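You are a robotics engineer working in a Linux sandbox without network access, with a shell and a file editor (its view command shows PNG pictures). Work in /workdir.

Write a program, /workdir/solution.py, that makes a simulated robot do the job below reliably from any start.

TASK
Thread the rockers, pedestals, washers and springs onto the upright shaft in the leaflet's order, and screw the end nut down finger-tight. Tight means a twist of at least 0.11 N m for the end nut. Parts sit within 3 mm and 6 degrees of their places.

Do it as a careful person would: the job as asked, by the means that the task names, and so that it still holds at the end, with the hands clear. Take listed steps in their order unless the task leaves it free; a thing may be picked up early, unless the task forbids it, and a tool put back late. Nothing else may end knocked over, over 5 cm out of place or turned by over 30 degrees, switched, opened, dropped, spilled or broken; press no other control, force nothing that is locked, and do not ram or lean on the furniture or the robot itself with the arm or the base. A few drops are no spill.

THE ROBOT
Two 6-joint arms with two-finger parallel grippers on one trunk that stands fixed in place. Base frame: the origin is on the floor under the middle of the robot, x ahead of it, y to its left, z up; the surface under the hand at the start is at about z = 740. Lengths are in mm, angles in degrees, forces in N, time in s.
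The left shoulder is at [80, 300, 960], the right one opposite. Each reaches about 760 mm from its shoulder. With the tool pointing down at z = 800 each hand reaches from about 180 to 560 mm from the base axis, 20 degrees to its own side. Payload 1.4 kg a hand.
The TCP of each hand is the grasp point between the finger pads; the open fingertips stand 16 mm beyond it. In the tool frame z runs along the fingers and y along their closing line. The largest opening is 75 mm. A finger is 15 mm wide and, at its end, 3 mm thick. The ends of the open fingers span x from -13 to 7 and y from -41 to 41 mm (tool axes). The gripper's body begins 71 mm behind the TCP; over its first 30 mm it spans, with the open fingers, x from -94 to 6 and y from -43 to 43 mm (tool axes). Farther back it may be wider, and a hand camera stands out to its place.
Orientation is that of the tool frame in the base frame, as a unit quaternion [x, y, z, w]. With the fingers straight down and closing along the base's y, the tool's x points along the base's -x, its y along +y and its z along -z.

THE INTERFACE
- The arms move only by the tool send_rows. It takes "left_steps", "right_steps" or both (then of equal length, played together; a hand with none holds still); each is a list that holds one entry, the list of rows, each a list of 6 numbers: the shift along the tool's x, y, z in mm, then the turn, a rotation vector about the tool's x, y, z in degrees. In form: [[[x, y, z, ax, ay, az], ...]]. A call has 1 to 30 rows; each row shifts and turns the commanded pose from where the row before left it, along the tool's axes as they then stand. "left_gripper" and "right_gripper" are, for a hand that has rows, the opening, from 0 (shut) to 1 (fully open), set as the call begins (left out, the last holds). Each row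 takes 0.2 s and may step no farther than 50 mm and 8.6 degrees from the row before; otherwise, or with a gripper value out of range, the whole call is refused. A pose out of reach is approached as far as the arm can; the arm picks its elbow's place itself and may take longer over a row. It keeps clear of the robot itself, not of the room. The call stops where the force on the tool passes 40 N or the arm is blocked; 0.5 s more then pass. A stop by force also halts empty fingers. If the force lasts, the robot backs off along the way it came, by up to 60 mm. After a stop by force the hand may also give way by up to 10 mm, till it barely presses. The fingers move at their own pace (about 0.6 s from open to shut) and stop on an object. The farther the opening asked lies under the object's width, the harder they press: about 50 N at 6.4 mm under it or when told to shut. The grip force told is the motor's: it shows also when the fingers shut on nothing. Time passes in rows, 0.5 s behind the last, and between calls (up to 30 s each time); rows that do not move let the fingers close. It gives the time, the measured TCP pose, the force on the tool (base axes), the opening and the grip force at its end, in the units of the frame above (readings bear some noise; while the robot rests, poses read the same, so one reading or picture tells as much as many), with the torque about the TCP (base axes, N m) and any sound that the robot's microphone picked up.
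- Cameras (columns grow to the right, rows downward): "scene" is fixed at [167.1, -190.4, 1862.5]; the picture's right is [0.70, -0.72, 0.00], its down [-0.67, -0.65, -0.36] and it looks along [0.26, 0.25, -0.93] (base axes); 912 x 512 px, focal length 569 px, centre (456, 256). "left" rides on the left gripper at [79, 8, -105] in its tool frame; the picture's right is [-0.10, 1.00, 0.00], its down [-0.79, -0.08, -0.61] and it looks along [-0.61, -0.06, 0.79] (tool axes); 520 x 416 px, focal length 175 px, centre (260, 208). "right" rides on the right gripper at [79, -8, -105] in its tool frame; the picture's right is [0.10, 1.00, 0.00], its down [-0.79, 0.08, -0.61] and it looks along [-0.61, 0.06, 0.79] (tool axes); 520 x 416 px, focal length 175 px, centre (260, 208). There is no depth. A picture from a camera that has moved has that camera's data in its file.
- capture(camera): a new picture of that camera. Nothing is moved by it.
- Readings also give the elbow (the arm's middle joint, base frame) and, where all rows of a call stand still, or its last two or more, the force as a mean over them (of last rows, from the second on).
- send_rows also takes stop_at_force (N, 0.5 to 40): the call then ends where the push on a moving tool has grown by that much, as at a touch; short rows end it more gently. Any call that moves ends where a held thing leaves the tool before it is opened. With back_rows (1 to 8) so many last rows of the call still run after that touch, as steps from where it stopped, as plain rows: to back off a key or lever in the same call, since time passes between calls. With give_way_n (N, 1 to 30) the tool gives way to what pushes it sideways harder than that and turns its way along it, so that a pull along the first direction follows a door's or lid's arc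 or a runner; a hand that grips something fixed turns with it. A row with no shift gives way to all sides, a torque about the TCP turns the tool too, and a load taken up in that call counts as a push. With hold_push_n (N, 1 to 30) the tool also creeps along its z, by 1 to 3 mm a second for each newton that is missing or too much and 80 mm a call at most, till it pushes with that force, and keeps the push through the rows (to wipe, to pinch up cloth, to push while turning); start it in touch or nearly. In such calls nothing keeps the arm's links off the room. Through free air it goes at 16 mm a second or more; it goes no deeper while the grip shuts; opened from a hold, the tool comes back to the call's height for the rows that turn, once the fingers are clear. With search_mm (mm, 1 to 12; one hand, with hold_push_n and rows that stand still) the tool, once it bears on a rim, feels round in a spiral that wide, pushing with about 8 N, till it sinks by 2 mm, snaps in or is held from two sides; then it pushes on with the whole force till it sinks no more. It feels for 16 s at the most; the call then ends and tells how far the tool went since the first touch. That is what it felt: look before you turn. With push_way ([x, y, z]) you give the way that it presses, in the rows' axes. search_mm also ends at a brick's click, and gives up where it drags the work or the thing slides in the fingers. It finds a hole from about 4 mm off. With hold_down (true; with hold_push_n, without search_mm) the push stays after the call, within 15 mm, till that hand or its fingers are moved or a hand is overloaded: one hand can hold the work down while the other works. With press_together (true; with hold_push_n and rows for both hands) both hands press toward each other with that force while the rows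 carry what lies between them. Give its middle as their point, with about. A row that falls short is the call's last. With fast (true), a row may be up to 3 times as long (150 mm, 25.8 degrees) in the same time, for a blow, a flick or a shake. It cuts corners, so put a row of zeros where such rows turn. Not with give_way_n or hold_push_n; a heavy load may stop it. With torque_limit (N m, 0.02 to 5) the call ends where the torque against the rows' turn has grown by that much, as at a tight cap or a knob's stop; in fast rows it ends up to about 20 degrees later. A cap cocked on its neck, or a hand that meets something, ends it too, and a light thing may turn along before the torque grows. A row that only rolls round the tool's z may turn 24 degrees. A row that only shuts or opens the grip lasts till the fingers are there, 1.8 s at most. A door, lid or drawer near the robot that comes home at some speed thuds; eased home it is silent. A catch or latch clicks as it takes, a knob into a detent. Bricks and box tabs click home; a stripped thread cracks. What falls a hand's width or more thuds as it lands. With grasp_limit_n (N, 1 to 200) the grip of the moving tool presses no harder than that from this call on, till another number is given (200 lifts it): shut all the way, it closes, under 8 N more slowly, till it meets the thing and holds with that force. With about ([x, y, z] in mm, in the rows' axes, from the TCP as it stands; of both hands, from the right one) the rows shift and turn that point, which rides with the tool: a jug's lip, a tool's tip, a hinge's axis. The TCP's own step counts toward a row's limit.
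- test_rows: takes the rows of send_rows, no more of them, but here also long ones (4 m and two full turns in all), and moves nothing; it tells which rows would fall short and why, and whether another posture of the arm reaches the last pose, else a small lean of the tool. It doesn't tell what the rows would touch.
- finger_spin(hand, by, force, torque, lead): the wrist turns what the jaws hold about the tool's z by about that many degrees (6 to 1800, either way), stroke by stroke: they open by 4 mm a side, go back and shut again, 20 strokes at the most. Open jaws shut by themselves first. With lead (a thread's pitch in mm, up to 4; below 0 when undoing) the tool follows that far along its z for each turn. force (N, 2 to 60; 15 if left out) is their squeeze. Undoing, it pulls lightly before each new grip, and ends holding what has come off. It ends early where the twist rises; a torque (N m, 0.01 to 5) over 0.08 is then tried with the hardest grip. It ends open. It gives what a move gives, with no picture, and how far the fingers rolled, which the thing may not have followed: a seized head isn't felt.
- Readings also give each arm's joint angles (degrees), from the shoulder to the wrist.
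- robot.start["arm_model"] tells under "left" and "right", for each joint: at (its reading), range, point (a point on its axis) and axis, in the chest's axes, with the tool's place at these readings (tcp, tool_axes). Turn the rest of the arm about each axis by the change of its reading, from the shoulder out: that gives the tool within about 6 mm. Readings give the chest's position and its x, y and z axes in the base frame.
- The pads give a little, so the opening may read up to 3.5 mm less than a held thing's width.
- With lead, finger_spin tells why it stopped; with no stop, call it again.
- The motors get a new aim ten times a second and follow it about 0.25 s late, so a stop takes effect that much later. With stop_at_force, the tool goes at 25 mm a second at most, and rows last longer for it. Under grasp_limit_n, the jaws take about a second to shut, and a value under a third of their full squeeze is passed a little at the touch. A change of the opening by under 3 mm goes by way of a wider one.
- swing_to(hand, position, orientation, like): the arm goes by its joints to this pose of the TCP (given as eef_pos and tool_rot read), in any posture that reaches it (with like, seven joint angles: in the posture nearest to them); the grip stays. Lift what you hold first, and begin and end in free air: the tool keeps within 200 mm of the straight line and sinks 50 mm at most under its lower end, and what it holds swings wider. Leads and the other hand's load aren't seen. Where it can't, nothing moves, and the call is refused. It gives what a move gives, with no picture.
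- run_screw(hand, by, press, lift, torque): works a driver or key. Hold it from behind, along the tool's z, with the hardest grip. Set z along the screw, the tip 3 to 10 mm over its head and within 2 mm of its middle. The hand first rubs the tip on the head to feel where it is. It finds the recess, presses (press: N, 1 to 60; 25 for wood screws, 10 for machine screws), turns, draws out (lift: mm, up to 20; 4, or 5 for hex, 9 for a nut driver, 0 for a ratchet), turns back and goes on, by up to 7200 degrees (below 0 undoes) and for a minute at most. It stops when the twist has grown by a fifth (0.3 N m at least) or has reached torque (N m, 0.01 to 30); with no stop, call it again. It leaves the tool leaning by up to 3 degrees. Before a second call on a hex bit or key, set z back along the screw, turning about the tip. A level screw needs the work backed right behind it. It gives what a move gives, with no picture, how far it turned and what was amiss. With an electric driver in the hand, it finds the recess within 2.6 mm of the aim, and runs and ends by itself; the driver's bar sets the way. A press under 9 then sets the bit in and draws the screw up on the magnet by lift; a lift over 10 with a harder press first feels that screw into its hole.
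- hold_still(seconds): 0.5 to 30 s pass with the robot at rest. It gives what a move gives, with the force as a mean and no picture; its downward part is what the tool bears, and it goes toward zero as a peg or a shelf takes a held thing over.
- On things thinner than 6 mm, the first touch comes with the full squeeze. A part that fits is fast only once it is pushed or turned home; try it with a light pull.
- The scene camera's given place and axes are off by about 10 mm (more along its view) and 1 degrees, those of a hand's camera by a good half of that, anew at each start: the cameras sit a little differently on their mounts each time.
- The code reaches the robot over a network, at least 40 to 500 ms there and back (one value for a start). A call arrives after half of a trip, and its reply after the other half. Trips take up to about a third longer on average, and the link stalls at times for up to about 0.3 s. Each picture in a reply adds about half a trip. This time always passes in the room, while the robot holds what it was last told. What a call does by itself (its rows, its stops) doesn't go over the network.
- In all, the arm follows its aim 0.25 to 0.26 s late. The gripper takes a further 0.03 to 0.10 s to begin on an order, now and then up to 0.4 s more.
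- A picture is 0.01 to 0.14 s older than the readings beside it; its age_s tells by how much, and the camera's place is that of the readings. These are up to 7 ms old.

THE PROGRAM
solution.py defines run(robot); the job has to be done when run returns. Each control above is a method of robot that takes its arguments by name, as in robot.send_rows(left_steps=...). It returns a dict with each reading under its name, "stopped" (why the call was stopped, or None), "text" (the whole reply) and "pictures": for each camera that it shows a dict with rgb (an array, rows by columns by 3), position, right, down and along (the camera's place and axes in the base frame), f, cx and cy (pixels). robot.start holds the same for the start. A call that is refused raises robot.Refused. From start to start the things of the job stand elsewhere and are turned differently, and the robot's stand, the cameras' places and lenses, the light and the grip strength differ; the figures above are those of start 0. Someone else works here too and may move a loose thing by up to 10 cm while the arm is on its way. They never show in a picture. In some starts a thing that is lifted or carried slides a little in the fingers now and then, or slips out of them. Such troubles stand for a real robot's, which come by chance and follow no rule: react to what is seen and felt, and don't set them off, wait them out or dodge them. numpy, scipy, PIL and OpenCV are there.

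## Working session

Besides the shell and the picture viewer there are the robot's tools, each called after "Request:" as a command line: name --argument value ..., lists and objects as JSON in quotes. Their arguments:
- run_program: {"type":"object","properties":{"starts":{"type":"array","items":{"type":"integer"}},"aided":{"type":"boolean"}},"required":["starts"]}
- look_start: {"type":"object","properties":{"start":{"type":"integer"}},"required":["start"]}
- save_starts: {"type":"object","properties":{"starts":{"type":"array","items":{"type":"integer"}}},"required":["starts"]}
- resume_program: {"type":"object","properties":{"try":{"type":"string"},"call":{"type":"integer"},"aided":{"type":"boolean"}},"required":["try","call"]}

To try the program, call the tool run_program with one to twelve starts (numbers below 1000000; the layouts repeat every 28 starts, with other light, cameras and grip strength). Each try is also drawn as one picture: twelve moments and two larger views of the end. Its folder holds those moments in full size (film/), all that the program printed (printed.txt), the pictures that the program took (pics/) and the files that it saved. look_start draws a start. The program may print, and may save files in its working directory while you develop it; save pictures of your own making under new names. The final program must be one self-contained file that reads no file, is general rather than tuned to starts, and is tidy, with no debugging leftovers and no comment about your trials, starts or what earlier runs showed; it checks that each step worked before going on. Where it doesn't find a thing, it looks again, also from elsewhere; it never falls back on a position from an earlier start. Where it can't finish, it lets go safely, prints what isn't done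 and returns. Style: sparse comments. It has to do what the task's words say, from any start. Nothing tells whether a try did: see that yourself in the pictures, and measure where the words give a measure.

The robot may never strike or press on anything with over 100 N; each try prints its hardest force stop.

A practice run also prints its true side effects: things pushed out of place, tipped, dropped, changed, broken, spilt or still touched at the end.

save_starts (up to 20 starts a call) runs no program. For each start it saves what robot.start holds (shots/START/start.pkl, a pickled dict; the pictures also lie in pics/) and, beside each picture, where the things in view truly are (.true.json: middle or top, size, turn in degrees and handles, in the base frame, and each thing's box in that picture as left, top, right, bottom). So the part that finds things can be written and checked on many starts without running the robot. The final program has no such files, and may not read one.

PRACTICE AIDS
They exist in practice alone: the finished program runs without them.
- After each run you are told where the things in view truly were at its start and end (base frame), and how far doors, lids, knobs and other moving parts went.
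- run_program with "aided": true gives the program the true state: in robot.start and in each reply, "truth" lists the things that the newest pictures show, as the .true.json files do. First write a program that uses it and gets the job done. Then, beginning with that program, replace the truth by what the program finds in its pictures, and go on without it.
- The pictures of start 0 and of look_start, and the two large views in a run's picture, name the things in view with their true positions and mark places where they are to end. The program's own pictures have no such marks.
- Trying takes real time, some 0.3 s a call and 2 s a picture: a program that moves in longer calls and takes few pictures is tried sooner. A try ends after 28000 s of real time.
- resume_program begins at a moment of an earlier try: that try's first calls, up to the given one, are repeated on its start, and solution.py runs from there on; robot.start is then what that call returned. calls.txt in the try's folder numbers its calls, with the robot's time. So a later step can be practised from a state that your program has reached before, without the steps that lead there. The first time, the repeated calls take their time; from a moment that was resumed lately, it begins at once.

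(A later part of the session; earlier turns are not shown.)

```bash
cd /workdir && cat src/f_survey.py
```

```text
# ---------------------------------------------------------------- survey

ORDER = ["inlet rocker", "plain pedestal", "exhaust rocker", "washer", "spring", "washer",
         "inlet rocker", "oil pedestal", "exhaust rocker", "washer", "spring", "washer",
         "inlet rocker", "plain pedestal", "exhaust rocker", "washer", "nut"]
ARM_SPREAD = np.r_[np.repeat([0.7, 3.0, 4.0, 4.5, 0.5], 3), 0.6]
VIEW_SPREAD = np.array([0.6, 0.6, 0.5, 0.17, 0.17, 0.15])
SURVEY_RING = [(330, 290, 930, -80, 12), (430, 310, 950, -45, 42), (450, 330, 930, -5, 25), (340, 370, 920, 45, 10)]
UPRIGHT = np.eye(3)
BULKY = ("rocker", "pedestal")
TWINS = {"rocker": "upturned rocker", "upturned rocker": "rocker"}
WOBBLE = {"fallen washer": 6, "pad-up rocker": 2, "pad-down rocker": 3}


def shape_name(kind):
    return kind if kind in SHAPES else family(kind)


def ways_of_lying(kind):
    return [shape_name(kind)] + [name for name in FALLEN if name.split(maxsplit=1)[1] == shape_name(kind)]


def least_support(kind):
    """An empty peg has edges enough to pass for half a washer."""
    return 0.66 if kind == "washer" else 0.55


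def how_many(name):
    return max(sum(family(kind) == family(name) for kind in ORDER), 1)


def stands_out(thing, around, support):
    """The drawings on the leaflet have less table around them than real parts, and their edges fit less well."""
    return around > 0.25 if thing.name == "fixture" else around > 0.5 and around + support > 1.12


def adjust(arms, views, things, scales):
    """Fits the arms' errors, the things' places and some slack in each view to all sightings."""
    blocks = ([(arm, arm.error, ARM_SPREAD) for arm in arms] + [(view, view.slack, VIEW_SPREAD) for view in views]
              + [(thing, np.zeros(3), np.full(3, 50.0)) for thing in things])
    ends = np.cumsum([len(value) for _, value, _ in blocks])
    index = {id(owner): np.arange(end - len(value), end) for (owner, value, _), end in zip(blocks, ends)}
    prior = np.diag(1 / np.concatenate([spread for _, _, spread in blocks]))
    for arm in arms:
        # The errors turn the hand far more than they shift its tip.
        p, _, points, axes = arm.chain.frames(arm.chain.at)
        at = index[id(arm)]
        prior[np.ix_(at[6:9], at[:6])] = np.radians(np.cross(axes, p - points)).T / ARM_SPREAD[6]
    for scale in scales:
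        H = prior.T @ prior
        g = -H @ np.concatenate([value for _, value, _ in blocks])
        for thing in things:
            period = thing.shape.period
            for seen in thing.sightings:
                view, twist = seen.view, yaw_of(seen.R @ thing.R.T)
                R = yawed(twist - (wrap(twist, period) if period else 0)) @ thing.R
                placed = seen.points @ R.T + thing.t
                miss = ((seen.pixels - view.project(placed)[0]) * seen.normals).sum(1)
                G = view.gradient(placed, seen.normals)
                by_view = -np.c_[G, np.radians(np.cross(placed - view.eye, G))]
                by_yaw = np.radians(np.cross(placed - thing.t, G))[:, 2] * bool(period)
                J = np.c_[by_view @ view.motion, by_view, G[:, :2], by_yaw]
                weights = seen.weights / (1 + np.average(miss ** 2, weights=seen.weights + 1e-9) / scale ** 2) ** 2
                at = np.concatenate([index[id(owner)] for owner in (view.arm, view, thing)])
                H[np.ix_(at, at)] += (J.T * weights) @ J
                g[at] += (J.T * weights) @ miss
        step = np.linalg.solve(H, g)
        for owner, value, _ in blocks[:len(arms) + len(views)]:
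            value += step[index[id(owner)]]
        for view in views:
            view.arm.locate(view)
        for thing in things:
            dx, dy, turn = step[index[id(thing)]]
            thing.R, thing.t = yawed(turn) @ thing.R, thing.t + [dx, dy, 0]


def cluster(found, gate):
    """Groups the sightings of several views into things."""
    things = []
    for seen, pixel in sorted(found, key=lambda pair: norm(pair[0].t - pair[0].view.eye)):
        t, period = seen.view.on_plane(pixel, TABLE), seen.shape.period
        reach = gate * (2 if seen.name in ("fixture", "rack") else 1)
        same = [thing for thing in things if family(thing.name) == family(seen.name) and norm(thing.t - t) < reach
                and all(other.view is not seen.view for other in thing.sightings)
                and (not period or abs(wrap(yaw_of(seen.R @ thing.R.T), period)) < 20)]
        if same:
            min(same, key=lambda thing: norm(thing.t - t)).sightings.append(seen)
        else:
            things.append(Thing(seen.name, yawed(yaw_of(seen.R)), t, [seen]))
    return things


def evidence(thing, views, edges=True):
    """Agreement of colours, the table's share around and the edges' support; near views count most."""
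    rows = [(1e-9, -1, 0, 0)]
    for view in views:
        _, mean, around, share = view.judge(thing.shape, thing.R, thing.t)
        if share > 0.6 and norm(thing.middle - view.eye) < 600:
            support = edges and view.track(thing.shape, thing.R, thing.t, [2, 2, 1, 0.5, 0.5, 3], reaches=[1.5]).support
            rows.append((share / norm(thing.middle - view.eye) ** 2, mean, around, support))
    rows = np.array(rows)
    return np.average(rows[:, 1:], 0, rows[:, 0])


def overlap(a, b):
    return a.shape.distance((b.middle[None] * [1, 1, 0] + (b.t[2] + 4) * UP - a.t) @ a.R)[0] < 8


def shade(rocker, views):
    """A rocker's brightness against the table around it."""
    top = np.array([[x, y, 15] for x in (20, 25, 30, 35) for y in (-2, 0, 1.5)]) @ rocker.R.T + rocker.t
    around = level(circle(60) + rocker.t[:2], TABLE)
    shades = []
    for view in views:
        bare = view.shows(around) & (view.sample(view.table, view.project(around)[0][None])[0] > 0.7)
        if view.shows(top).all() and bare.sum() > 5 and norm(rocker.t - view.eye) < 2.2 * (view.eye[2] - TABLE):
            shades.append(view.brightness(top) - view.brightness(around[bare]))
    return np.median(shades) if shades else 0.0


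def nipple(pedestal, views):
    """Above zero where the oil nipple shows."""
    masks = [SHAPES["oil pedestal"].paint(view, pedestal.R, pedestal.t, np.zeros(2), view.size) == BRASS
             for view in views]
    return sum((view.rates[BRASS][mask & ~view.blind] + 0.6).sum() for view, mask in zip(views, masks))


class Survey:
    """Finds the fixture and the parts, and from them the errors of the arms and cameras."""

    def __init__(self, bench):
        self.bench, self.views, self.found = bench, [], []
        self.registered, self.divide = 0, 0.0

    def add(self, view):
        if view is not None:
            view.read_colours()
            self.views.append(view)
            for seen in view.detect(STANDING):
                self.found.append((seen, view.project(seen.t)[0]))

    def register(self):
        bench, self.registered = self.bench, len(self.views)
        for gate in (45, 25, 14):
            things = cluster([pair for pair in self.found if pair[0].name != "rack"], gate)
            adjust(bench.arms, self.views, things, gate / np.array([2, 4, 8, 14]))
        racks = [Thing("rack", rack.R, rack.t + shift * rack.R[:, 1]) for shift in range(-64, 65, 8)
                 for rack in cluster([pair for pair in self.found if pair[0].name == "rack"], 25)]
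        things += sorted(racks, key=lambda rack: evidence(rack, self.views, False)[0])[-1:]
        known, bench.things = bench.things, []
        self.refine(things, 6)
        rated = [(thing, *evidence(thing, self.views)) for thing in things]
        for thing, mean, around, support in sorted(rated, key=lambda r: -r[3] - 0.2 * r[1] - (r[0].name == "fixture")):
            plausible = mean > 0.1 and support > 0.47 and stands_out(thing, around, support)
            wanted = sum(family(other.name) == family(thing.name) for other in bench.things) < how_many(thing.name)
            if plausible and wanted and bench.within_reach(thing.t) and not any(
                    overlap(other, thing) for other in bench.things):
                bench.things.append(thing)
        fixtures = [thing for thing in bench.things if thing.name == "fixture"]
        if not fixtures:
            bench.things = known
            return
        bench.fixture = fixtures[0]
        washers = [Thing("washer", UPRIGHT, peg) for peg in bench.pegs]
        bench.things += [washer for washer in washers if evidence(washer, self.views, False)[0] > -0.6]
        self.sort_out()
        self.refine(bench.things, 3)
        bench.things = [thing for thing in bench.things
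                        if thing.sightings or thing.name in ("washer", "rack", "fixture")]
        bench.map_table(self.views)

    def refine(self, things, leeway):
        """Follows each thing's edges in every view that shows it, and fits everything to them."""
        for thing in things:
            views = [view for view in self.views if thing.name == "fixture" or (
                view.shows(thing.middle) and norm(thing.middle - view.eye) < 500)]
            tracked = [view.track(thing.shape, thing.R, thing.t, [leeway, leeway, 2, 0.7, 0.7, leeway],
                                  self.bench.screens(view, thing)) for view in views]
            thing.sightings = [seen for seen in tracked if seen.support > 0.5 and len(seen.points) > 20]
        adjust(self.bench.arms, self.views, things, (6, 3, 1.5, 1, 1))

    def learn(self, view, load=None):
        """Adds a view of the known things to the fit."""
        bench, kept = self.bench, copy(view)
        kept.slack = np.zeros(6)
        for thing in bench.things:
            if thing is bench.fixture or (view.shows(thing.middle) and norm(thing.middle - view.eye) < 450):
                screens = bench.screens(view, thing, load)
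                seen = kept.track(thing.shape, thing.R, thing.t, [3, 3, 1.5, 0.6, 0.6, 2], screens)
                if seen.support > 0.6 and len(seen.points) > 20:
                    thing.sightings.append(seen)
        kept.rgb = kept.contrast = kept.blind = None
        self.views.append(kept)
        adjust(bench.arms, self.views, bench.things + bench.gone, (4, 2, 1))
        for part in bench.stack:
            part.t = bench.on_axis(part.t[2])
        view.arm.locate(view)

    def classify(self, thing, views):
        """Tells a light rocker from a dark one and the oil pedestal from a plain one."""
        thing.kind = thing.name
        if thing.name == "rocker":
            thing.kind = "inlet rocker" if shade(thing, views) > self.divide else "exhaust rocker"
        elif family(thing.name) == "pedestal":
            thing.kind = "oil pedestal" if nipple(thing, views) > 0 else "plain pedestal"
            thing.name = shape_name(thing.kind)

    def sort_out(self):
        shades = [shade(thing, self.views) for thing in self.bench.things if thing.name == "rocker"]
        self.divide = np.median(shades) if len(shades) == 6 else 0.0
        for thing in self.bench.things:
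            self.classify(thing, self.views)

    def seek(self, lost):
        """Looks for a part around its last place, and then all over the table; true once it is found."""
        bench = self.bench
        ring = [lost.t[:2] + 120 * forward(angle)[:2] for angle in range(0, 360, 90)]
        for spot in [lost.t[:2]] + ring + sorted(SEARCH, key=lambda spot: norm(spot - lost.t[:2])):
            view = bench.look_at(np.array(spot))
            if view is None:
                continue
            self.learn(view)
            for guess in sorted(self.candidates(view, lost.kind), key=lambda guess: norm(guess.t - lost.t)):
                found = self.confirm(guess, lost.kind, view) if self.unknown(guess) else None
                if found is not None:
                    if found.kind != lost.kind and self.accounted_for(found.kind, view):
                        found.name, found.kind = shape_name(lost.kind), lost.kind
                    bench.things.append(found)
                    if found.kind == lost.kind:
                        return True
        return False

    def accounted_for(self, kind, view):
        """Whether all parts of a kind are known and still in their places; one that isn't is forgotten."""
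        for thing in [thing for thing in self.bench.things if thing.kind == kind and kind not in self.missing()]:
            if self.confirm(thing, kind, view) is None:
                self.bench.forget(thing)
        return kind not in self.missing()

    def unknown(self, thing):
        bench = self.bench
        return (bench.within_reach(thing.t) and at_cells(bench.to_wall, thing.t) > 0
                and norm(thing.t - bench.fixture.t) > 35
                and not any(overlap(other, thing) for other in bench.things if other.kind in ORDER))

    def candidates(self, view, kind):
        """What in the picture may be a part of this kind, however it lies."""
        bench, least = self.bench, least_support(kind)
        view.read_colours()
        view.overlook(at_cells(bench.to_wall, view.spots(TABLE + 8)) < 0, STEEL)
        for thing in bench.things:
            if thing.kind not in ORDER:
                view.overlook(view.mask(thing.shape, thing.R, thing.t, 2), thing.shape.materials[0])
        names = [name for name in STANDING if name not in ("fixture", "rack")] + ways_of_lying(kind)[1:]
        sightings = [seen for seen in view.detect(names) if family(seen.name) == family(kind)
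                     and (seen.support > least - 0.1 or (family(kind) in BULKY and bench.crowded(seen)))]
        if kind == "washer":
            on_pegs = [self.likeliest(view, Thing(kind, UPRIGHT, peg), kind) for peg in bench.pegs]
            sightings += [seen for seen in on_pegs if seen.support > least]
        return [Thing(seen.name, yawed(yaw_of(seen.R)), seen.t) for seen in sightings]

    def likeliest(self, view, guess, kind):
        """The best of the ways in which a part may lie about here."""
        pegs = [peg for peg in self.bench.pegs if kind == "washer" and norm((peg - guess.t)[:2]) < 20]
        tries = []
        for name in dict.fromkeys([guess.name] + ways_of_lying(kind)):
            shape, lean = SHAPES[name], WOBBLE.get(name, 0.5)
            for R in yawed(np.arange(0, max(shape.period, 1), 24)) @ guess.R:
                t = np.r_[(guess.middle - R @ shape.middle)[:2], TABLE]
                if pegs:
                    t = pegs[0] + R @ [9, 0, -7.5] * (name in FALLEN)
                tries.append(view.track(shape, R, t, [3.5, 3.5, 1, lean, lean, 8 * bool(shape.period)]))
        if family(kind) in BULKY:
            return max(tries, key=Sighting.likeness)
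        return max(tries, key=lambda seen: seen.support - 0.04 * (seen.name in FALLEN))

    def askance(self, view, guess, kind):
        """The best fit of a part that may rest on something at any slant up to some 35 degrees."""
        middle = view.on_plane(view.project(guess.middle)[0], TABLE + 17)
        slants = [UPRIGHT] + [rotation(20 * forward(way)) for way in range(0, 360, 60)]
        shapes = [SHAPES[name] for name in ways_of_lying(kind) if name == shape_name(kind) or name in TWINS]
        tries = [view.track(shape, slant @ R, middle - slant @ R @ shape.middle, [4, 4, 3, 5, 5, 8])
                 for shape, slant, R in product(shapes, slants, yawed(np.arange(0, 360, 24)) @ guess.R)]
        tries = [view.track(seen.shape, seen.R, seen.t, [2, 2, 3, 5, 5, 4])
                 for seen in sorted(tries, key=lambda seen: -seen.support)[:8]]
        return max(tries, key=Sighting.likeness)

    def confirm(self, guess, kind, view):
        """The part behind a guess, if a closer picture shows it too."""
        view = self.bench.look_at(guess.t, height=165.0) or view
        view.read_colours()
        seen = self.likeliest(view, guess, kind)
        z = TABLE + (seen.t[2] > TABLE + 4) * (PEGS[0, 2] - 7.5 * (seen.name in FALLEN))
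        found = Thing(seen.name, yawed(yaw_of(seen.R)), np.r_[seen.t[:2], z], kind=kind)
        if family(kind) in BULKY and self.bench.crowded(guess):
            slanted = self.askance(view, guess, kind)
            print("  askance", slanted.name, "%.2f %.2f" % (slanted.likeness(), seen.likeness()), slanted.t, slanted.R[:, 2] * 100)  # dbg
            if slanted.likeness() > seen.likeness() + 0.1 and (slanted.R[2, 2] < 0.995 or slanted.t[2] > TABLE + 4):
                seen, found = slanted, Thing(slanted.name, slanted.R, slanted.t, kind=kind, propped=True)
        if not found.fallen and not found.propped:
            self.classify(found, [view])
        print("  confirm", seen.name, "s%.2f" % seen.support, seen.t)  # dbg
        return found if seen.support > least_support(kind) else None

    def missing(self):
        kinds = [thing.kind for thing in self.bench.things + self.bench.stack]
        return [kind for kind in dict.fromkeys(ORDER) if kinds.count(kind) < ORDER.count(kind)]

    def doubtful(self):
        return [thing for thing in self.bench.things if thing.name != "washer" and
                sum((250 / norm(thing.middle - seen.view.eye)) ** 2 for seen in thing.sightings) < 1]

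    def look_around(self):
        """Pictures from each arm's own side, and more of them if these don't show the fixture."""
        for turn in (0, 20, -12):
            for arm in self.bench.arms:
                for x, y, z, heading, tilt in SURVEY_RING:
                    p, R = np.array([x, arm.side * y, z]), tool(arm.side * (heading + turn), tilt)
                    arm.sweep([arm.joints, arm.solve(p, R)])
                    self.add(arm.look())
            self.register()
            if self.bench.fixture is not None:
                return
        raise Trouble("the fixture is nowhere to be seen")

    def run(self):
        bench = self.bench
        for arm in bench.arms:
            self.add(arm.look(arm.robot.start["pictures"][arm.name]))
        self.look_around()
        shaft = bench.fixture.t * [1, 1, 0]
        for arm in bench.arms:
            for x, y in ((-170, 40), (130, 150)):
                self.add(bench.look_at(shaft + [x, arm.side * y, 0], [arm], gap=30.0))
        self.register()
        for thing in self.doubtful():
            self.add(bench.look_at(thing.t))
        for spot in [None] + SEARCH:
            if spot and self.missing():
                self.add(bench.look_at(np.array(spot)))
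            if len(self.views) > self.registered:
                self.register()
        self.calibrate()

    def calibrate(self):
        """Pictures from postures like those of the job."""
        bench = self.bench
        for arm in bench.arms:
            poses = [(np.array([430, arm.side * 290, 850]), heading) for heading in (75, -80)]
            poses += [(bench.on_axis(z) - back * forward(arm.side * heading), heading)
                      for heading, back, z in ((-65, 110, 860), (-65, 45, 1050), (-10, 45, 1050))]
            for p, heading in poses:
                R = tool(arm.side * heading, 50)
                q = arm.solve(p, R)[None]
                if arm.margin(q) > 2 and bench.clearance(arm, q, FULL_OPENING) > 14:
                    bench.travel(arm, p, R, FULL_OPENING, gap=25.0)
                    self.learn(arm.look())


SEARCH = [(700, -200), (700, 100), (520, -430), (520, 430), (340, -220), (340, 220), (680, -400), (680, 350),
          (520, -200), (520, 200), (330, 0), (330, -450), (330, 450)]
```

```bash
cd /workdir && cat src/g_plan.py
```

```text
# ---------------------------------------------------------------- grasps and plans

HOVER = 75.0
OVER_TIP = TIP + 22
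FAR_TILT = 62.0
LEANING = (40, 44, 48, 50, 52, 56)
STEEP = (0, 15, 30)


@dataclass(frozen=True)
class Grasp:
    """Where the pads meet a part, and the hand's heading, both in the part's frame."""
    centre: tuple
    heading: float
    width: float
    tips: float
    tilts: tuple = STEEP + LEANING
    threads: bool = True
    cost: float = 0.0
    tumble: tuple = ()

    @property
    def opening(self):
        return self.width + 14 if self.width else 0

    def pose(self, t, yaw, tilt):
        """The tool's pose on a level part, with the fingertips as far over its underside as `tips` says."""
        heading, lean = yaw + self.heading, np.radians(tilt)
        rise = self.tips + np.maximum(14 * np.cos(lean) + 6 * np.abs(np.sin(lean)), 15 * np.cos(lean))
        p = t + yawed(yaw) @ [*self.centre, 0] + np.multiply.outer(rise, UP)
        return p - 0.11 * np.asarray(tilt)[..., None] * forward(heading), tool(heading, tilt)

    @property
    def tumbled(self):
        return rotation(self.tumble) if self.tumble else UPRIGHT

    def landing(self, shape, t, yaw, tilt):
        """The tool's pose as it sets the part down, tumbled by that rotation vector."""
        (p, R), axes = self.pose(0, 0.0, tilt), yawed(yaw) @ self.tumbled
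        return t - (shape.points @ self.tumbled[2]).min() * UP + axes @ p, axes @ R

    def clearing_tilt(self, z, tilt):
        """The least tilt from this one on that keeps the gripper's body off the shaft, with the part at this height."""
        tilts = np.arange(tilt, 70, 0.5)
        p, R = self.pose(z * UP, np.full(len(tilts), -self.heading), tilts)
        face = p[:, None] + np.linspace([0, 0, -64.5], [-94, 0, -64.5], 20) @ np.swapaxes(R, 1, 2)
        return tilts[((face[..., 0] < -15.5) | (face[..., 2] > TIP + 12)).all(1).argmax()]


@dataclass(frozen=True)
class Hook:
    """The shut fingertips in a part's bore. A rolled hand reaches farther and keeps its camera higher."""
    heading: float
    roll: float
    tips: float
    opening: float = 0.0

    def pose(self, t, _yaw, tilt):
        R = tool(self.heading, tilt) @ yawed(self.roll)
        return t + self.tips * UP - R @ [5, -3 * np.sign(self.roll), 14], R


def pedestal_grasps(length):
    """Across the foot's ends for threading; the other ways, some of them askew, only move it on the table."""
    middle = length / 2 - 31
    ways = [(-25.5, 90, 54), (-25.5, 270, 54), (-2, 270, 32), (middle, 0, length), (middle, 180, length)]
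    return and_higher([Grasp((0, -25.5), 90, 54, 4.5)], 10) + [Grasp((0, -2), 90, 32, 4.5, (0, 15), False, 1)] + [
        Grasp((0, y), heading + skew, width, 4.5, threads=False, cost=2 + abs(skew) / 2 + 6 * (width > 60))
        for y, heading, width in ways for skew in ((0, -16, 16) if width < 60 else (0,))]


def and_higher(grasps, tips):
    """A higher hold keeps the camera off the table with the hand leaning farther, and so reaches farther."""
    return grasps + [replace(grasp, tips=tips, tilts=LEANING[-1:], cost=grasp.cost + 3) for grasp in grasps]


def leaning_by(angle, heading):
    return tuple(-angle * forward(heading + 90))


def shifting(width, tips, headings):
    """Holds that only move a fallen part to where it can be tipped back."""
    return [Grasp((0, 0), heading, width, tips, threads=False, cost=16) for heading in headings]


def tumbling(width, tips, ahead=(0, 180), behind=(0, 180)):
    """Holds that tip a fallen part back as the hand leans ahead or comes upright."""
    tipping = [Grasp((0, 0), heading, width, tips, (tilt,), False, cost, leaning_by(angle, heading))
               for headings, tilt, angle, cost in ((ahead, -12, 68, 0), (ahead, 0, 56, 4), (behind, 52, -64, 2))
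               for heading in headings]
    return tipping + shifting(width, tips, range(0, 360, 30 if width < 30 else 180))


def rolling(angle):
    """Holds on the hub of a rocker on its edge, to roll it until it falls on its proper face."""
    return [Grasp((0, 0), end, 18, 16, (tilt,), False, abs(tilt) / 10, (angle, 0, 0))
            for end in (0, 180) for tilt in (-20, 0, 20, 40)] + shifting(18, 14, (0, 180, -25, 25, 155, 205))


GRASPS = {
    "rocker": and_higher([Grasp((0, 0), end + skew, 30, 4.8 + 0.18 * max(skew, 0) * (end == 0), cost=abs(skew) / 8)
                          for end in (0, 180) for skew in range(-20, 21, 10)], 9.5),
    "pedestal": pedestal_grasps(47),
    "oil pedestal": pedestal_grasps(67),
    "spring": and_higher([Grasp((0, 0), heading, 26, 6.5) for heading in range(-180, 180, 15)], 12),
    "washer": [Grasp((0, 0), heading, 32, -4.6) for heading in range(-180, 180, 15)],
    "nut": [Grasp((0, 0), heading, 19, 5.6) for heading in range(-180, 180, 60)],
    "fallen spring": tumbling(26, 7),
    "fallen nut": tumbling(24.5, 7, [0], [180]),
    "upturned nut": tumbling(26, 7, range(0, 360, 60), range(0, 360, 60)),
    "fallen pedestal": tumbling(32, 20),
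    "fallen oil pedestal": tumbling(32, 20),
    "upturned rocker": shifting(30, 4.8, (0, 180, -15, 15, 165, 195)) + [
        Grasp((0, 0), end, 30, 4.8, (tilt,), False, cost, leaning_by(angle, end))
        for end, tilt, angle, cost in ((0, 52, -109, 0), (180, -42, 107, 2), (180, 52, -103, 4))],
    "pad-up rocker": rolling(46),
    "pad-down rocker": rolling(-46),
    "fallen washer": [Grasp((0, 0), end + skew, 32, 1.5, threads=False, cost=abs(skew) / 5)
                      for end in (0, 180) for skew in range(-60, 61, 20)],
}
VALVE_END = Grasp((41.5, -2.6), 160, 13, 4.8)


def lies_flat(thing):
    return thing.name == "washer" and thing.t[2] < TABLE + 8


def grasps_for(thing):
    """The fingertips reach below a washer on its peg; one on the table is best pinched with the hand upright."""
    if not lies_flat(thing):
        return [] if thing.propped else GRASPS[thing.name]
    return [replace(grasp, tips=2.0, tilts=tilts, cost=cost) for grasp in GRASPS[thing.name]
            for tilts, cost in ((STEEP + LEANING[:1], 0), (LEANING[1:2], 8), (LEANING[2:-1], 20))]


@dataclass
class Plan:
    """How to take a thing. The goal is a place and yaw on the table, a hook's pull, or none for the shaft."""
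    score: float
    thing: Thing
    arm: Arm
    grasp: Grasp
    tilt: float
    goal: tuple = None
    rise: float = 0.0

    @property
    def spot(self):
        """Where the hand's camera sees the thing; that is a little higher or lower than it stands."""
        return self.thing.base + self.rise * UP

    @property
    def pose(self):
        return self.grasp.pose(self.spot, yaw_of(self.thing.R), self.tilt)

    def falls_below(self, score):
        """Whether another way is worth a thought; for washers and fallen parts there is no better one."""
        return self.score < score and self.thing.name != "washer" and not self.thing.fallen


def best(plans):
    return max(filter(None, plans), key=lambda plan: plan.score, default=None)


class Planner:
    """Chooses how to take a part: straight to the shaft, or first to a better place on the table."""

    def __init__(self, bench):
        self.bench, self.tried, self.gap = bench, [], 2.5

    @property
    def target_yaw(self):
        return wrap(yaw_of(self.bench.fixture.R), 180) - 90

    def rate(self, arm, p, R, width, skip, lifts=(0, 25, HOVER), least=2.0, plenty=16.0):
        """How comfortably the hand can come down to these poses; minus infinity where it can't."""
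        joints = [arm.solve(p + lift * UP, R) for lift in lifts]
        margin = np.min([arm.margin(q) for q in joints], 0)
        usable = margin > least
        gap = np.zeros(len(p))
        if usable.any():
            gap[usable] = np.min([self.bench.clearance(arm, q[usable], width, skip, landing=True) for q in joints], 0)
        repeats = sum((norm(p - spot) < 12) & (np.abs(wrap(heading_of(R) - heading_of(axes))) < 8)
                      for user, spot, axes in self.tried if user is arm)
        rating = np.minimum(margin - plenty, 0) + 1.5 * np.minimum(gap - 10, 0) - 8 * repeats
        return np.where(usable & (gap > self.gap) & (repeats < 2), rating, -np.inf)

    @property
    def turning_height(self):
        return min(self.bench.top + 16, SHOULDER - 7)

    def at_shaft(self, arm, grasp, yaws, z, tilt):
        bench = self.bench
        p, R = grasp.pose(bench.on_axis(z), yaws, tilt)
        return self.rate(arm, p, R, grasp.opening, [bench.fixture] + bench.stack, (0,), 8 + self.gap, 20.0)

    @property
    def pivot_height(self):
        return max(SHOULDER - 34, self.bench.top + 4)

    def course(self, arm, name, grasp, tilt, steep=None):
        """A rating of this grasp at the shaft; the part's yaws over the tip and on the stack, and the last tilt."""
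        top, low = self.bench.top, self.turning_height
        yaws = arm.side * np.arange(-85.0, 26, 5) - grasp.heading
        ends = np.full(len(yaws), self.target_yaw) if SHAPES[name].period == 360 else yaws
        turns, steep = wrap(ends - yaws), steep or grasp.clearing_tilt(top, tilt)
        if name == "nut":
            stages = [(yaws, OVER_TIP, tilt), (yaws, SHOULDER, tilt)]
        else:
            stages = [(yaws, OVER_TIP, tilt), (yaws, self.pivot_height, tilt), (yaws, low, steep),
                      (ends - turns / 2, low, steep), (ends, low + 10, steep), (ends, top, steep)]
        rating = np.min([self.at_shaft(arm, grasp, *stage) for stage in stages], 0)
        # Only a round part can pivot between the pads.
        usable = (np.abs(turns) < 60) & (steep == tilt or family(name) != "pedestal")
        rating = np.where(usable, rating - np.abs(turns) / 8, -np.inf)
        i = rating.argmax()
        courses = [(rating[i], (ends[i] - turns[i], ends[i], steep))]
        if name == "rocker" and rating[i] < -6 and steep < FAR_TILT:
            rating, course = self.course(arm, name, grasp, tilt, FAR_TILT)
            courses.append((rating - 5, course))
        return max(courses)

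    def holds(self, thing, threading):
        """The ways to take a thing where it lies."""
        plans = []
        for arm in self.bench.arms:
            for grasp in grasps_for(thing):
                tilts = np.array([tilt for tilt in grasp.tilts if tilt in LEANING or not threading], float)
                if grasp.threads or not threading:
                    p, R = grasp.pose(thing.t, np.full(len(tilts), yaw_of(thing.R)), tilts)
                    rating = self.rate(arm, p, R, grasp.opening, [thing])
                    plans += [Plan(score - grasp.cost, thing, arm, grasp, tilt)
                              for score, tilt in zip(rating, tilts) if score > -np.inf]
        return plans

    def direct(self, thing):
        plans, at_shaft = [], {}
        for plan in self.holds(thing, True):
            key = plan.arm, plan.tilt, plan.grasp if thing.shape.period == 360 else plan.grasp.tips
            if key not in at_shaft:
                at_shaft[key] = self.course(plan.arm, thing.name, plan.grasp, plan.tilt)[0]
            rating = at_shaft[key]
            if rating > -np.inf:
                score = plan.score + 0.6 * rating - 0.3 * abs(plan.tilt - 54)
                plans.append(replace(plan, score=score))
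        return best(plans)

    def by_its_end(self, rocker):
        """A hold on a rocker of the stack whose hub a washer covers."""
        plans, yaws, z = [], self.target_yaw + np.array([-8.0, 8.0]), rocker.t[2]
        for arm, tilt in product(self.bench.arms, LEANING + (FAR_TILT,)):
            rating = self.at_shaft(arm, VALVE_END, yaws, z, VALVE_END.clearing_tilt(z, tilt)).min()
            if rating > -np.inf:
                plans.append(Plan(rating - 0.3 * abs(tilt - 54), rocker, arm, VALVE_END, tilt))
        return best(plans)

    def room(self, thing, spots):
        """How far these spots are from the table's edge and from all other things."""
        others = [other.shape.distance((spots + 5 * UP - other.t) @ other.R)
                  for other in self.bench.things if other is not thing]
        return np.min(others + [at_cells(self.bench.to_edge, spots) - 15], 0)

    def staging(self, thing):
        """Free places and turns on the table, rated by how well the part goes to the shaft from there."""
        x, y = grid(np.arange(320, 561, 40), np.arange(-360, 361, 40))
        spots = np.c_[x, y, np.full(len(x), TABLE)]
        spots = spots[self.room(thing, spots) > thing.shape.radius + 16]
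        index, yaws = grid(np.arange(len(spots)), np.arange(0, 360 if thing.fallen else max(thing.shape.period, 1), 15))
        places, scores = spots[index.astype(int)], np.full(len(yaws), -np.inf)
        if thing.fallen:
            return places, yaws, np.minimum(self.room(thing, places) - 70, 0) / 5 - norm(places[:, :2] - [420, 0]) / 40
        for arm in self.bench.arms:
            for grasp in GRASPS[thing.name][::1 if thing.shape.period else 2]:
                for tilt in [tilt for tilt in (48, 52, 56) if grasp.threads and tilt in grasp.tilts]:
                    rating = self.course(arm, thing.name, grasp, tilt)[0]
                    if rating > -np.inf:
                        here = self.rate(arm, *grasp.pose(places, yaws, tilt), grasp.opening, [thing], (0, HOVER))
                        scores = np.maximum(scores, here + 0.6 * rating - grasp.cost)
                        break
        if np.isfinite(scores).any():
            off = np.abs(wrap(yaws[:, None] - np.unique(yaws[np.isfinite(scores)]))).min(1)
            scores = np.where(np.isfinite(scores), scores, -60 - off / 6 - norm(places[:, :2] - [400, 0]) / 15)
        return places, yaws, scores

    def tipping(self, thing, places, yaws):
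        """How well a fallen part could be taken at each of these places, to be tipped back."""
        ratings = [np.full(len(yaws), -40.0)]
        for arm, grasp in product(self.bench.arms, GRASPS[thing.name]):
            if grasp.tumble:
                poses = grasp.pose(places, yaws, *grasp.tilts), grasp.landing(thing.shape, places, yaws, *grasp.tilts)
                here, there = (self.rate(arm, *pose, grasp.opening, [thing], (0, HOVER)) for pose in poses)
                ratings.append(here + there.max() - grasp.cost)
        return np.max(ratings, 0)

    def restage(self, thing):
        holds = sorted(self.holds(thing, False), key=lambda plan: -plan.score)
        if not holds:
            return None
        places, yaws, scores = self.staging(thing)
        later = self.tipping(thing, places, yaws) if thing.fallen and thing.name != "fallen washer" else 0
        plans = []
        for plan in holds[:24]:
            p, R = plan.grasp.landing(thing.shape, places, yaws, plan.tilt)
            total = scores + self.rate(plan.arm, p, R, plan.grasp.opening, [thing], (0, HOVER))
            total += (0 if plan.grasp.tumble else later) - norm(places - thing.t) / 80
            if np.isfinite(total).any():
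                i = total.argmax()
                plans.append(replace(plan, score=plan.score + total[i], goal=(places[i], yaws[i])))
        return best(plans)

    def pulls(self, thing):
        """Clear ways along the table, and their gaps: toward the robot, or off whatever the part rests on."""
        others, pulls = [other for other in self.bench.things if other is not thing], []
        outline, drop = thing.shape.points @ thing.R.T + thing.t, (TABLE - thing.base[2]) * UP
        angles, lengths, shares = range(105, 256, 15), (35, 70), (0.3, 0.6, 1)
        if thing.propped:
            angles, lengths, shares = range(0, 360, 20), (60, 100), (0.6, 1)
            outline = level(outline[:, :2], TABLE + 3)
        for angle, length in product(angles, lengths):
            pull = length * forward(angle)
            swept = np.vstack([outline + pull * share for share in shares])
            gap = min(other.shape.distance((swept - other.t) @ other.R).min() for other in others)
            if gap > 0 and at_cells(self.bench.to_edge, thing.t + pull) > 60:
                pulls.append((pull + drop, min(gap, 12)))
        return pulls

    def drag(self, thing):
        plans, pulls, tilts = [], self.pulls(thing), np.array([20.0, 35, 50, 56, 59, 62, 65])
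        for arm, heading, roll in product(self.bench.arms, range(-90, 91, 10), (0, -50, 50)):
            hook = Hook(heading, roll, thing.shape.height - (5 if thing.name == "nut" else 8))
            p, R = hook.pose(thing.base, 0, tilts)
            start = self.rate(arm, p, R, 0, [thing], (0, 45)) - np.maximum(tilts - 50, 0) / 3 - abs(roll) / 15
            for pull, gap in pulls if np.isfinite(start).any() else ():
                rating = start + self.rate(arm, p + pull, R, 0, [thing], (0, 45))
                nearer = -pull @ unit((thing.t - arm.chain.point[0]) * [1, 1, 0])
                if rating.max() > -np.inf and (nearer > 15 or thing.propped):
                    plans.append(Plan(rating.max() + gap + nearer / 4, thing, arm, hook, tilts[rating.argmax()], pull))
        return best(plans)

    def stranded(self):
        """The parts that no hand could take once the whole stack stands in the way."""
        later = copy(self.bench)
        later.things, later.stack = [thing for thing in later.things if thing.kind not in ORDER], []
        for kind in ORDER:
            later.stack.append(Thing(shape_name(kind), yawed(self.target_yaw), later.on_axis(later.top)))
        return [thing for thing in self.bench.things
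                if thing.kind in ORDER and thing.name != "washer" and not Planner(later).holds(thing, False)]

    def choose(self, parts, threading=True):
        """The best next move for any of these parts; with less room to spare if there is none."""
        for gap in (2.5, -0.5, -3.5):
            self.gap = gap
            plan = best(map(self.direct, parts)) if threading else None
            if plan is None or (plan.falls_below(-20) and not self.tried):
                plan = best(map(self.restage, parts)) or plan
            if plan is None or (plan.falls_below(-28) and len(self.tried) < 3):
                plan = best(map(self.drag, parts)) or plan
            if plan is not None:
                self.tried.append((plan.arm, *plan.pose))
                return plan
        return None
```

```bash
cd /workdir && cat src/h_handle.py src/i_nut.py
```

```text
# ---------------------------------------------------------------- handling parts

FIRM, SNUG, LIGHT = 50.0, 30.0, 10.0
FREE = np.inf


def holding(load, R, t):
    """The tool's pose that gives the held part this pose."""
    axes = R @ load.R.T
    return t - axes @ load.t, axes


def backed(p, R, back, up):
    return p - back * forward(heading_of(R)) + up * UP, R


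def spin_of(thing, leeway):
    return leeway if thing.shape.period else 0.0


class Handler:
    """Takes parts from the table, carries them and puts them down."""

    def __init__(self, robot):
        self.bench = Bench(robot)
        self.survey, self.planner = Survey(self.bench), Planner(self.bench)
        self.plan = self.load = None

    @property
    def arm(self):
        return self.plan.arm

    @property
    def carried(self):
        """Where the held part is, by the arm's readings."""
        p, R = self.arm.pose
        return p + R @ self.load.t

    def glance(self, thing):
        """A part's pose in a new picture from near it."""
        view = self.arm.look()
        self.survey.learn(view)
        on_peg = family(thing.name) == "washer" and thing.t[2] > TABLE
        leeway = [1.8] * 3 if on_peg else [3, 3, 3] if thing.sightings or thing.propped else [3.5, 3.5, 1.7]
        turns = [4 if thing.propped else WOBBLE.get(thing.name, 0.6)] * 2 + [spin_of(thing, 4)]
        screens = self.bench.screens(view, thing)
        near, wide = (view.track(thing.shape, thing.R, thing.t, shifts + turns, screens)
                      for shifts in (leeway, [4.5] * 3))
        return wide if near.support < min(0.5, wide.support - 0.15) else near

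    def mirrored(self, seen, thing):
        """Whether a rocker lies on its other face than it was thought to."""
        if seen.name not in TWINS:
            return False
        screens = self.bench.screens(seen.view, thing)
        twin = seen.view.track(SHAPES[TWINS[seen.name]], seen.R, seen.t, [1, 1, 1, 0.6, 0.6, 4], screens)
        print("  mirror %.2f %.2f" % (seen.merit(screens), twin.merit(screens)))  # dbg
        return twin.merit(screens) > seen.merit(screens) + 0.08

    def hover(self, height, least):
        """Comes over the plan's part and corrects its place by a picture."""
        bench, arm, thing = self.bench, self.arm, self.plan.thing
        bench.travel(arm, *backed(*self.plan.pose, 0, height), self.plan.grasp.opening)
        seen = self.glance(thing)
        if seen.support < least:
            arm.rest(3.0)
            seen = self.glance(thing)
        bench.forget(thing)
        if seen.support < least or (least > 0.4 and self.mirrored(seen, thing)):
            if thing.kind in self.survey.missing():
                self.survey.seek(thing)
            raise Trouble(f"the {thing.kind} is not where it was")
        # One low picture tells the distance less well than all the earlier ones.
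        ray = unit(seen.t - seen.view.eye)
        spot = seen.t - ray * np.clip((seen.t - thing.t) @ ray, -5, 5) * (0.7 if thing.sightings else 0.4)
        R = seen.R if thing.propped else yawed(yaw_of(seen.R))
        self.plan.thing = replace(thing, R=R, t=np.r_[spot[:2], thing.t[2]], sightings=[])
        self.plan.rise = np.clip(spot[2] - thing.t[2], -3.5, 3.5)
        bench.things.append(self.plan.thing)
        print("  hover s%.2f" % seen.support, spot - thing.t)  # dbg

    def pick(self, least):
        self.hover(HOVER, least)
        part, (p, R) = self.plan.thing, self.plan.pose
        self.arm.lower(p, R)
        self.arm.settle(p, R, (1.3, 1.3, 1.5))
        if lies_flat(part):
            self.arm.go((p - 9 * UP, R), step=4)
        held = self.close_on(part)
        self.bench.forget(part)
        self.arm.go((p + 12 * UP, R), (p + HOVER * UP, R))
        if not held:
            self.survey.seek(part)
            raise Trouble(f"the fingers didn't close on the {part.kind}")
        self.check_grip()

    def close_on(self, part):
        """Grips a part, and works out how it then sits in the hand."""
        arm, grasp = self.arm, self.plan.grasp
        narrower, wider = (3.6, 2) if grasp.threads else (6, 5)
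        if not -narrower < arm.grip(0, FIRM) - grasp.width < wider:
            arm.grip(grasp.opening)
            return False
        p, R = arm.pose
        squared = part.shape.period and family(part.name) != "rocker"
        turn = yawed(heading_of(R) - grasp.heading) if squared else part.R
        centre = self.plan.spot + part.R @ [*grasp.centre, 0]
        across = forward(heading_of(R) + 90)
        centre -= across * ((centre - p) @ across)
        self.load = Thing(part.name, R.T @ turn, R.T @ (centre - turn @ [*grasp.centre, 0] - p), kind=part.kind)
        return True

    @property
    def empty(self):
        return self.arm.width < self.plan.grasp.width - 7

    def check_grip(self):
        if self.empty:
            raise Trouble(f"the {self.load.kind} has left the fingers")

    def check_load(self, view):
        """Measures how the part sits in the fingers, and whether it has slid."""
        self.check_grip()
        load, (p, R) = self.load, view.tool
        leeways = [[0.3, 0.8, 0.7, 0.3, 0.5, spin_of(load, 2.5)], [1, 1, 3.5, 0.5, 0.5, spin_of(load, 3.5)]]
        if load.name == "rocker":
            leeways.append([1.5, 1, 3.5, 1, 5, 3.5])
        axes = yawed(heading_of(R))
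        tries = [view.track(load.shape, R @ load.R, p + R @ load.t, leeway, axes=axes) for leeway in leeways]
        seen = tries[np.argmax([seen.support - 0.1 * looser for looser, seen in enumerate(tries)])]
        print("  load", np.array([100 * seen.support for seen in tries]))  # dbg
        if seen.support > 0.45:
            load.R, load.t = R.T @ seen.R, R.T @ (seen.t - p)

    def put_down(self, spot, yaw, tumbled=UPRIGHT):
        arm, load, axes = self.arm, self.load, yawed(yaw) @ tumbled
        t = spot - (load.shape.points @ axes[2]).min() * UP
        self.bench.travel(arm, *backed(*holding(load, axes, t), 0, HOVER), load=load)
        self.check_load(arm.look())
        p, R = holding(load, axes, t)
        arm.lower(p, R)
        arm.settle(p, R, (FREE, FREE, 1.5), 2)
        self.check_grip()
        part, self.load = replace(load, R=yawed(yaw_of(arm.pose[1] @ load.R)), t=np.r_[self.carried[:2], spot[2]]), None
        self.bench.things.append(part)
        arm.let_go(self.plan.grasp.opening + 14 * (part.name == "upturned rocker"))
        p, R = arm.pose
        p = p + 25 * (-R[:, 2] if part.fallen else UP)
        arm.go((p, R), (p + (HOVER - 25) * UP, R))
        # A grip askew may or may not have turned the part, and a tipped part drops onto its base.
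        if part.fallen or (family(part.name) == "pedestal" and self.plan.grasp.heading % 90):
            self.bench.forget(part)
            self.survey.seek(part)

    def put_back(self):
        self.put_down(self.plan.thing.t, yaw_of(self.plan.thing.R))

    def drag(self, least):
        self.hover(45, least)
        arm, part, pull, (p, R) = self.arm, self.plan.thing, self.plan.goal, self.plan.pose
        arm.lower(p + 14 * UP, R, 8)
        arm.settle(p + 14 * UP, R, (1, 1, 2))
        self.bench.forget(part)
        arm.go((p, R), step=5)
        arm.go((p + pull, R), step=8)
        moved = replace(part, t=part.t + (arm.pose[0] - p) * [1, 1, 0])
        arm.go((p + pull + 25 * UP, R), (p + pull + HOVER * UP, R))
        self.survey.seek(moved)

    def handle(self, parts, attempt, threading=True):
        """One move toward having one of these parts in the hand, held so that it goes onto the shaft."""
        plan, least = self.planner.choose(parts, threading), 0.42 if attempt < 4 else 0.25
        if plan is None:
            self.planner.tried = []
            self.bench.forget(parts[0])
            self.survey.seek(parts[0])
            raise Trouble(f"the {parts[0].kind} can't be reached")
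        print("drag" if isinstance(plan.grasp, Hook) else "direct" if plan.goal is None else "restage", plan.thing.kind, plan.thing.t, plan.arm.name, plan.grasp.heading, plan.tilt, "%.0f" % plan.score, self.planner.gap)  # dbg
        self.plan = plan
        if isinstance(plan.grasp, Hook):
            self.drag(least)
        else:
            self.pick(least)
            if plan.goal is not None:
                self.put_down(*plan.goal, plan.grasp.tumbled)

    def fetch(self, kind, attempt):
        parts = [thing for thing in self.bench.things if thing.kind == kind]
        if parts:
            self.handle(parts, attempt)
        elif not self.survey.seek(Thing(shape_name(kind), UPRIGHT, self.bench.on_axis(TABLE), kind=kind)):
            raise Trouble(f"no {kind} is to be seen")


# ---------------------------------------------------------------- screwing

class Spanner:
    """Turns the nut with the fingers from the side, one flat at a stroke."""
    GRASP, TILT, ADVANCE, TIGHT = Grasp((0, 0), 0, 19, 7.0), 56, 0.22, 0.11

    def __init__(self, planner, arm, nut, shift):
        self.bench, self.arm, self.nut, self.shift = planner.bench, arm, nut, shift
        middles = arm.side * np.arange(-70.0, 11, 5)
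        ratings = [planner.at_shaft(arm, self.GRASP, middles + turn, TIP - 6, self.TILT) for turn in (-32, 32)]
        self.start = middles[np.min(ratings, 0).argmax()] + 30
        self.heading, self.twist = self.first_flats, 0.0

    @property
    def first_flats(self):
        """The heading that lays the pads on two flats with the most of a stroke ahead."""
        return self.start + 12 - (self.start + 12 - yaw_of(self.nut.R)) % 60

    @property
    def height(self):
        """How far the nut still has to go."""
        return self.nut.t[2] - SHOULDER

    def rise(self, by):
        self.nut.t[2] = np.clip(self.nut.t[2] + by, SHOULDER, TIP - 3)

    def pose(self, down=0.0, ahead=0.0):
        return self.GRASP.pose(self.nut.t + self.shift - down * UP, self.heading + ahead, self.TILT)

    def swing(self, heading, down=0.0):
        turn = heading - self.heading
        self.arm.go(*(self.pose(down, ahead) for ahead in np.linspace(0, turn, int(abs(turn) / 8) + 2)[1:]))
        self.heading = heading

    def measure(self, gain):
        view, R, t = self.arm.look(), yawed(self.heading), self.nut.t + self.shift
        tries = [view.track(self.nut.shape, R, t + up * UP, [0.7, 0.7, 0.6, 0.5, 0.5, 3]) for up in (-2.7, 0, 2.7)]
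        seen = max(tries, key=lambda seen: seen.support)
        print("  nut s%.2f %.1f %.1f" % (seen.support, self.nut.t[2], seen.t[2]))  # dbg
        if seen.support > 0.4:
            self.rise(gain * (seen.t[2] - self.nut.t[2]))

    def take(self, force):
        """Shuts the fingers on two flats: neither on the flange below them nor on the bare tip."""
        for _ in range(5):
            self.arm.settle(*self.pose(), (2, 2, 1.2))
            width = self.arm.grip(0, force)
            if 16.5 < width < 22.3:
                return True
            print("  take", width, self.arm.miss(*self.pose())[:3])  # dbg
            self.arm.grip(36)
            self.rise(2.0 if width > 19 else -2.5)
            self.arm.go(self.pose())
        return False

    def stroke(self, step):
        """Turns on by a flat at most; true if the nut stays behind and forces the jaws apart."""
        arm, end = self.arm, self.start - 60
        widths, stuck = [arm.width], False
        while self.heading > end + 1 and not stuck:
            self.swing(max(self.heading - step, end), 4.0 * (self.height > 7))
            widths.append(arm.width)
            self.twist = max(self.twist, arm.twist)
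            stuck = max(min(widths) + 0.8, 19.9) < arm.width < 22.6
        print("  stroke", widths, "%.1f" % self.nut.t[2], arm.miss(*self.pose())[:3], stuck)  # dbg
        self.nut.R = yawed(heading_of(arm.pose[1]) + 10 if stuck else self.heading)
        arm.grip(36)
        self.rise(-self.ADVANCE)
        return stuck

    def run(self):
        """Runs the nut down lightly and tightens it; false if there is no nut to grip."""
        arm, firmly, friction = self.arm, 0, 0.0
        self.bench.travel(arm, *backed(*self.pose(), 50, 26), 36)
        arm.go(backed(*self.pose(), 0, 26))
        arm.lower(*self.pose())
        for count in range(90):
            if count % 5 == 4:
                self.measure(0.35)
            if not self.take(SNUG if firmly else LIGHT):
                return False
            stuck = self.stroke(6 if firmly else 15 if self.height < 3.5 or count > 30 else 30)
            if stuck and firmly:
                self.measure(0.5)
                if self.height < 4 and self.twist - friction > 1.5 * self.TIGHT:
                    print(f"The nut is down and holds against {self.twist - friction:.2f} N m.")
                    return True
            firmly = 3 if stuck else max(firmly - 1, 0)
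            self.swing(self.first_flats)
            # With open jaws the twist that is read is the joints' own friction.
            self.twist, friction = 0.0, abs(arm.twist)
        raise Trouble("the nut doesn't run down")
```

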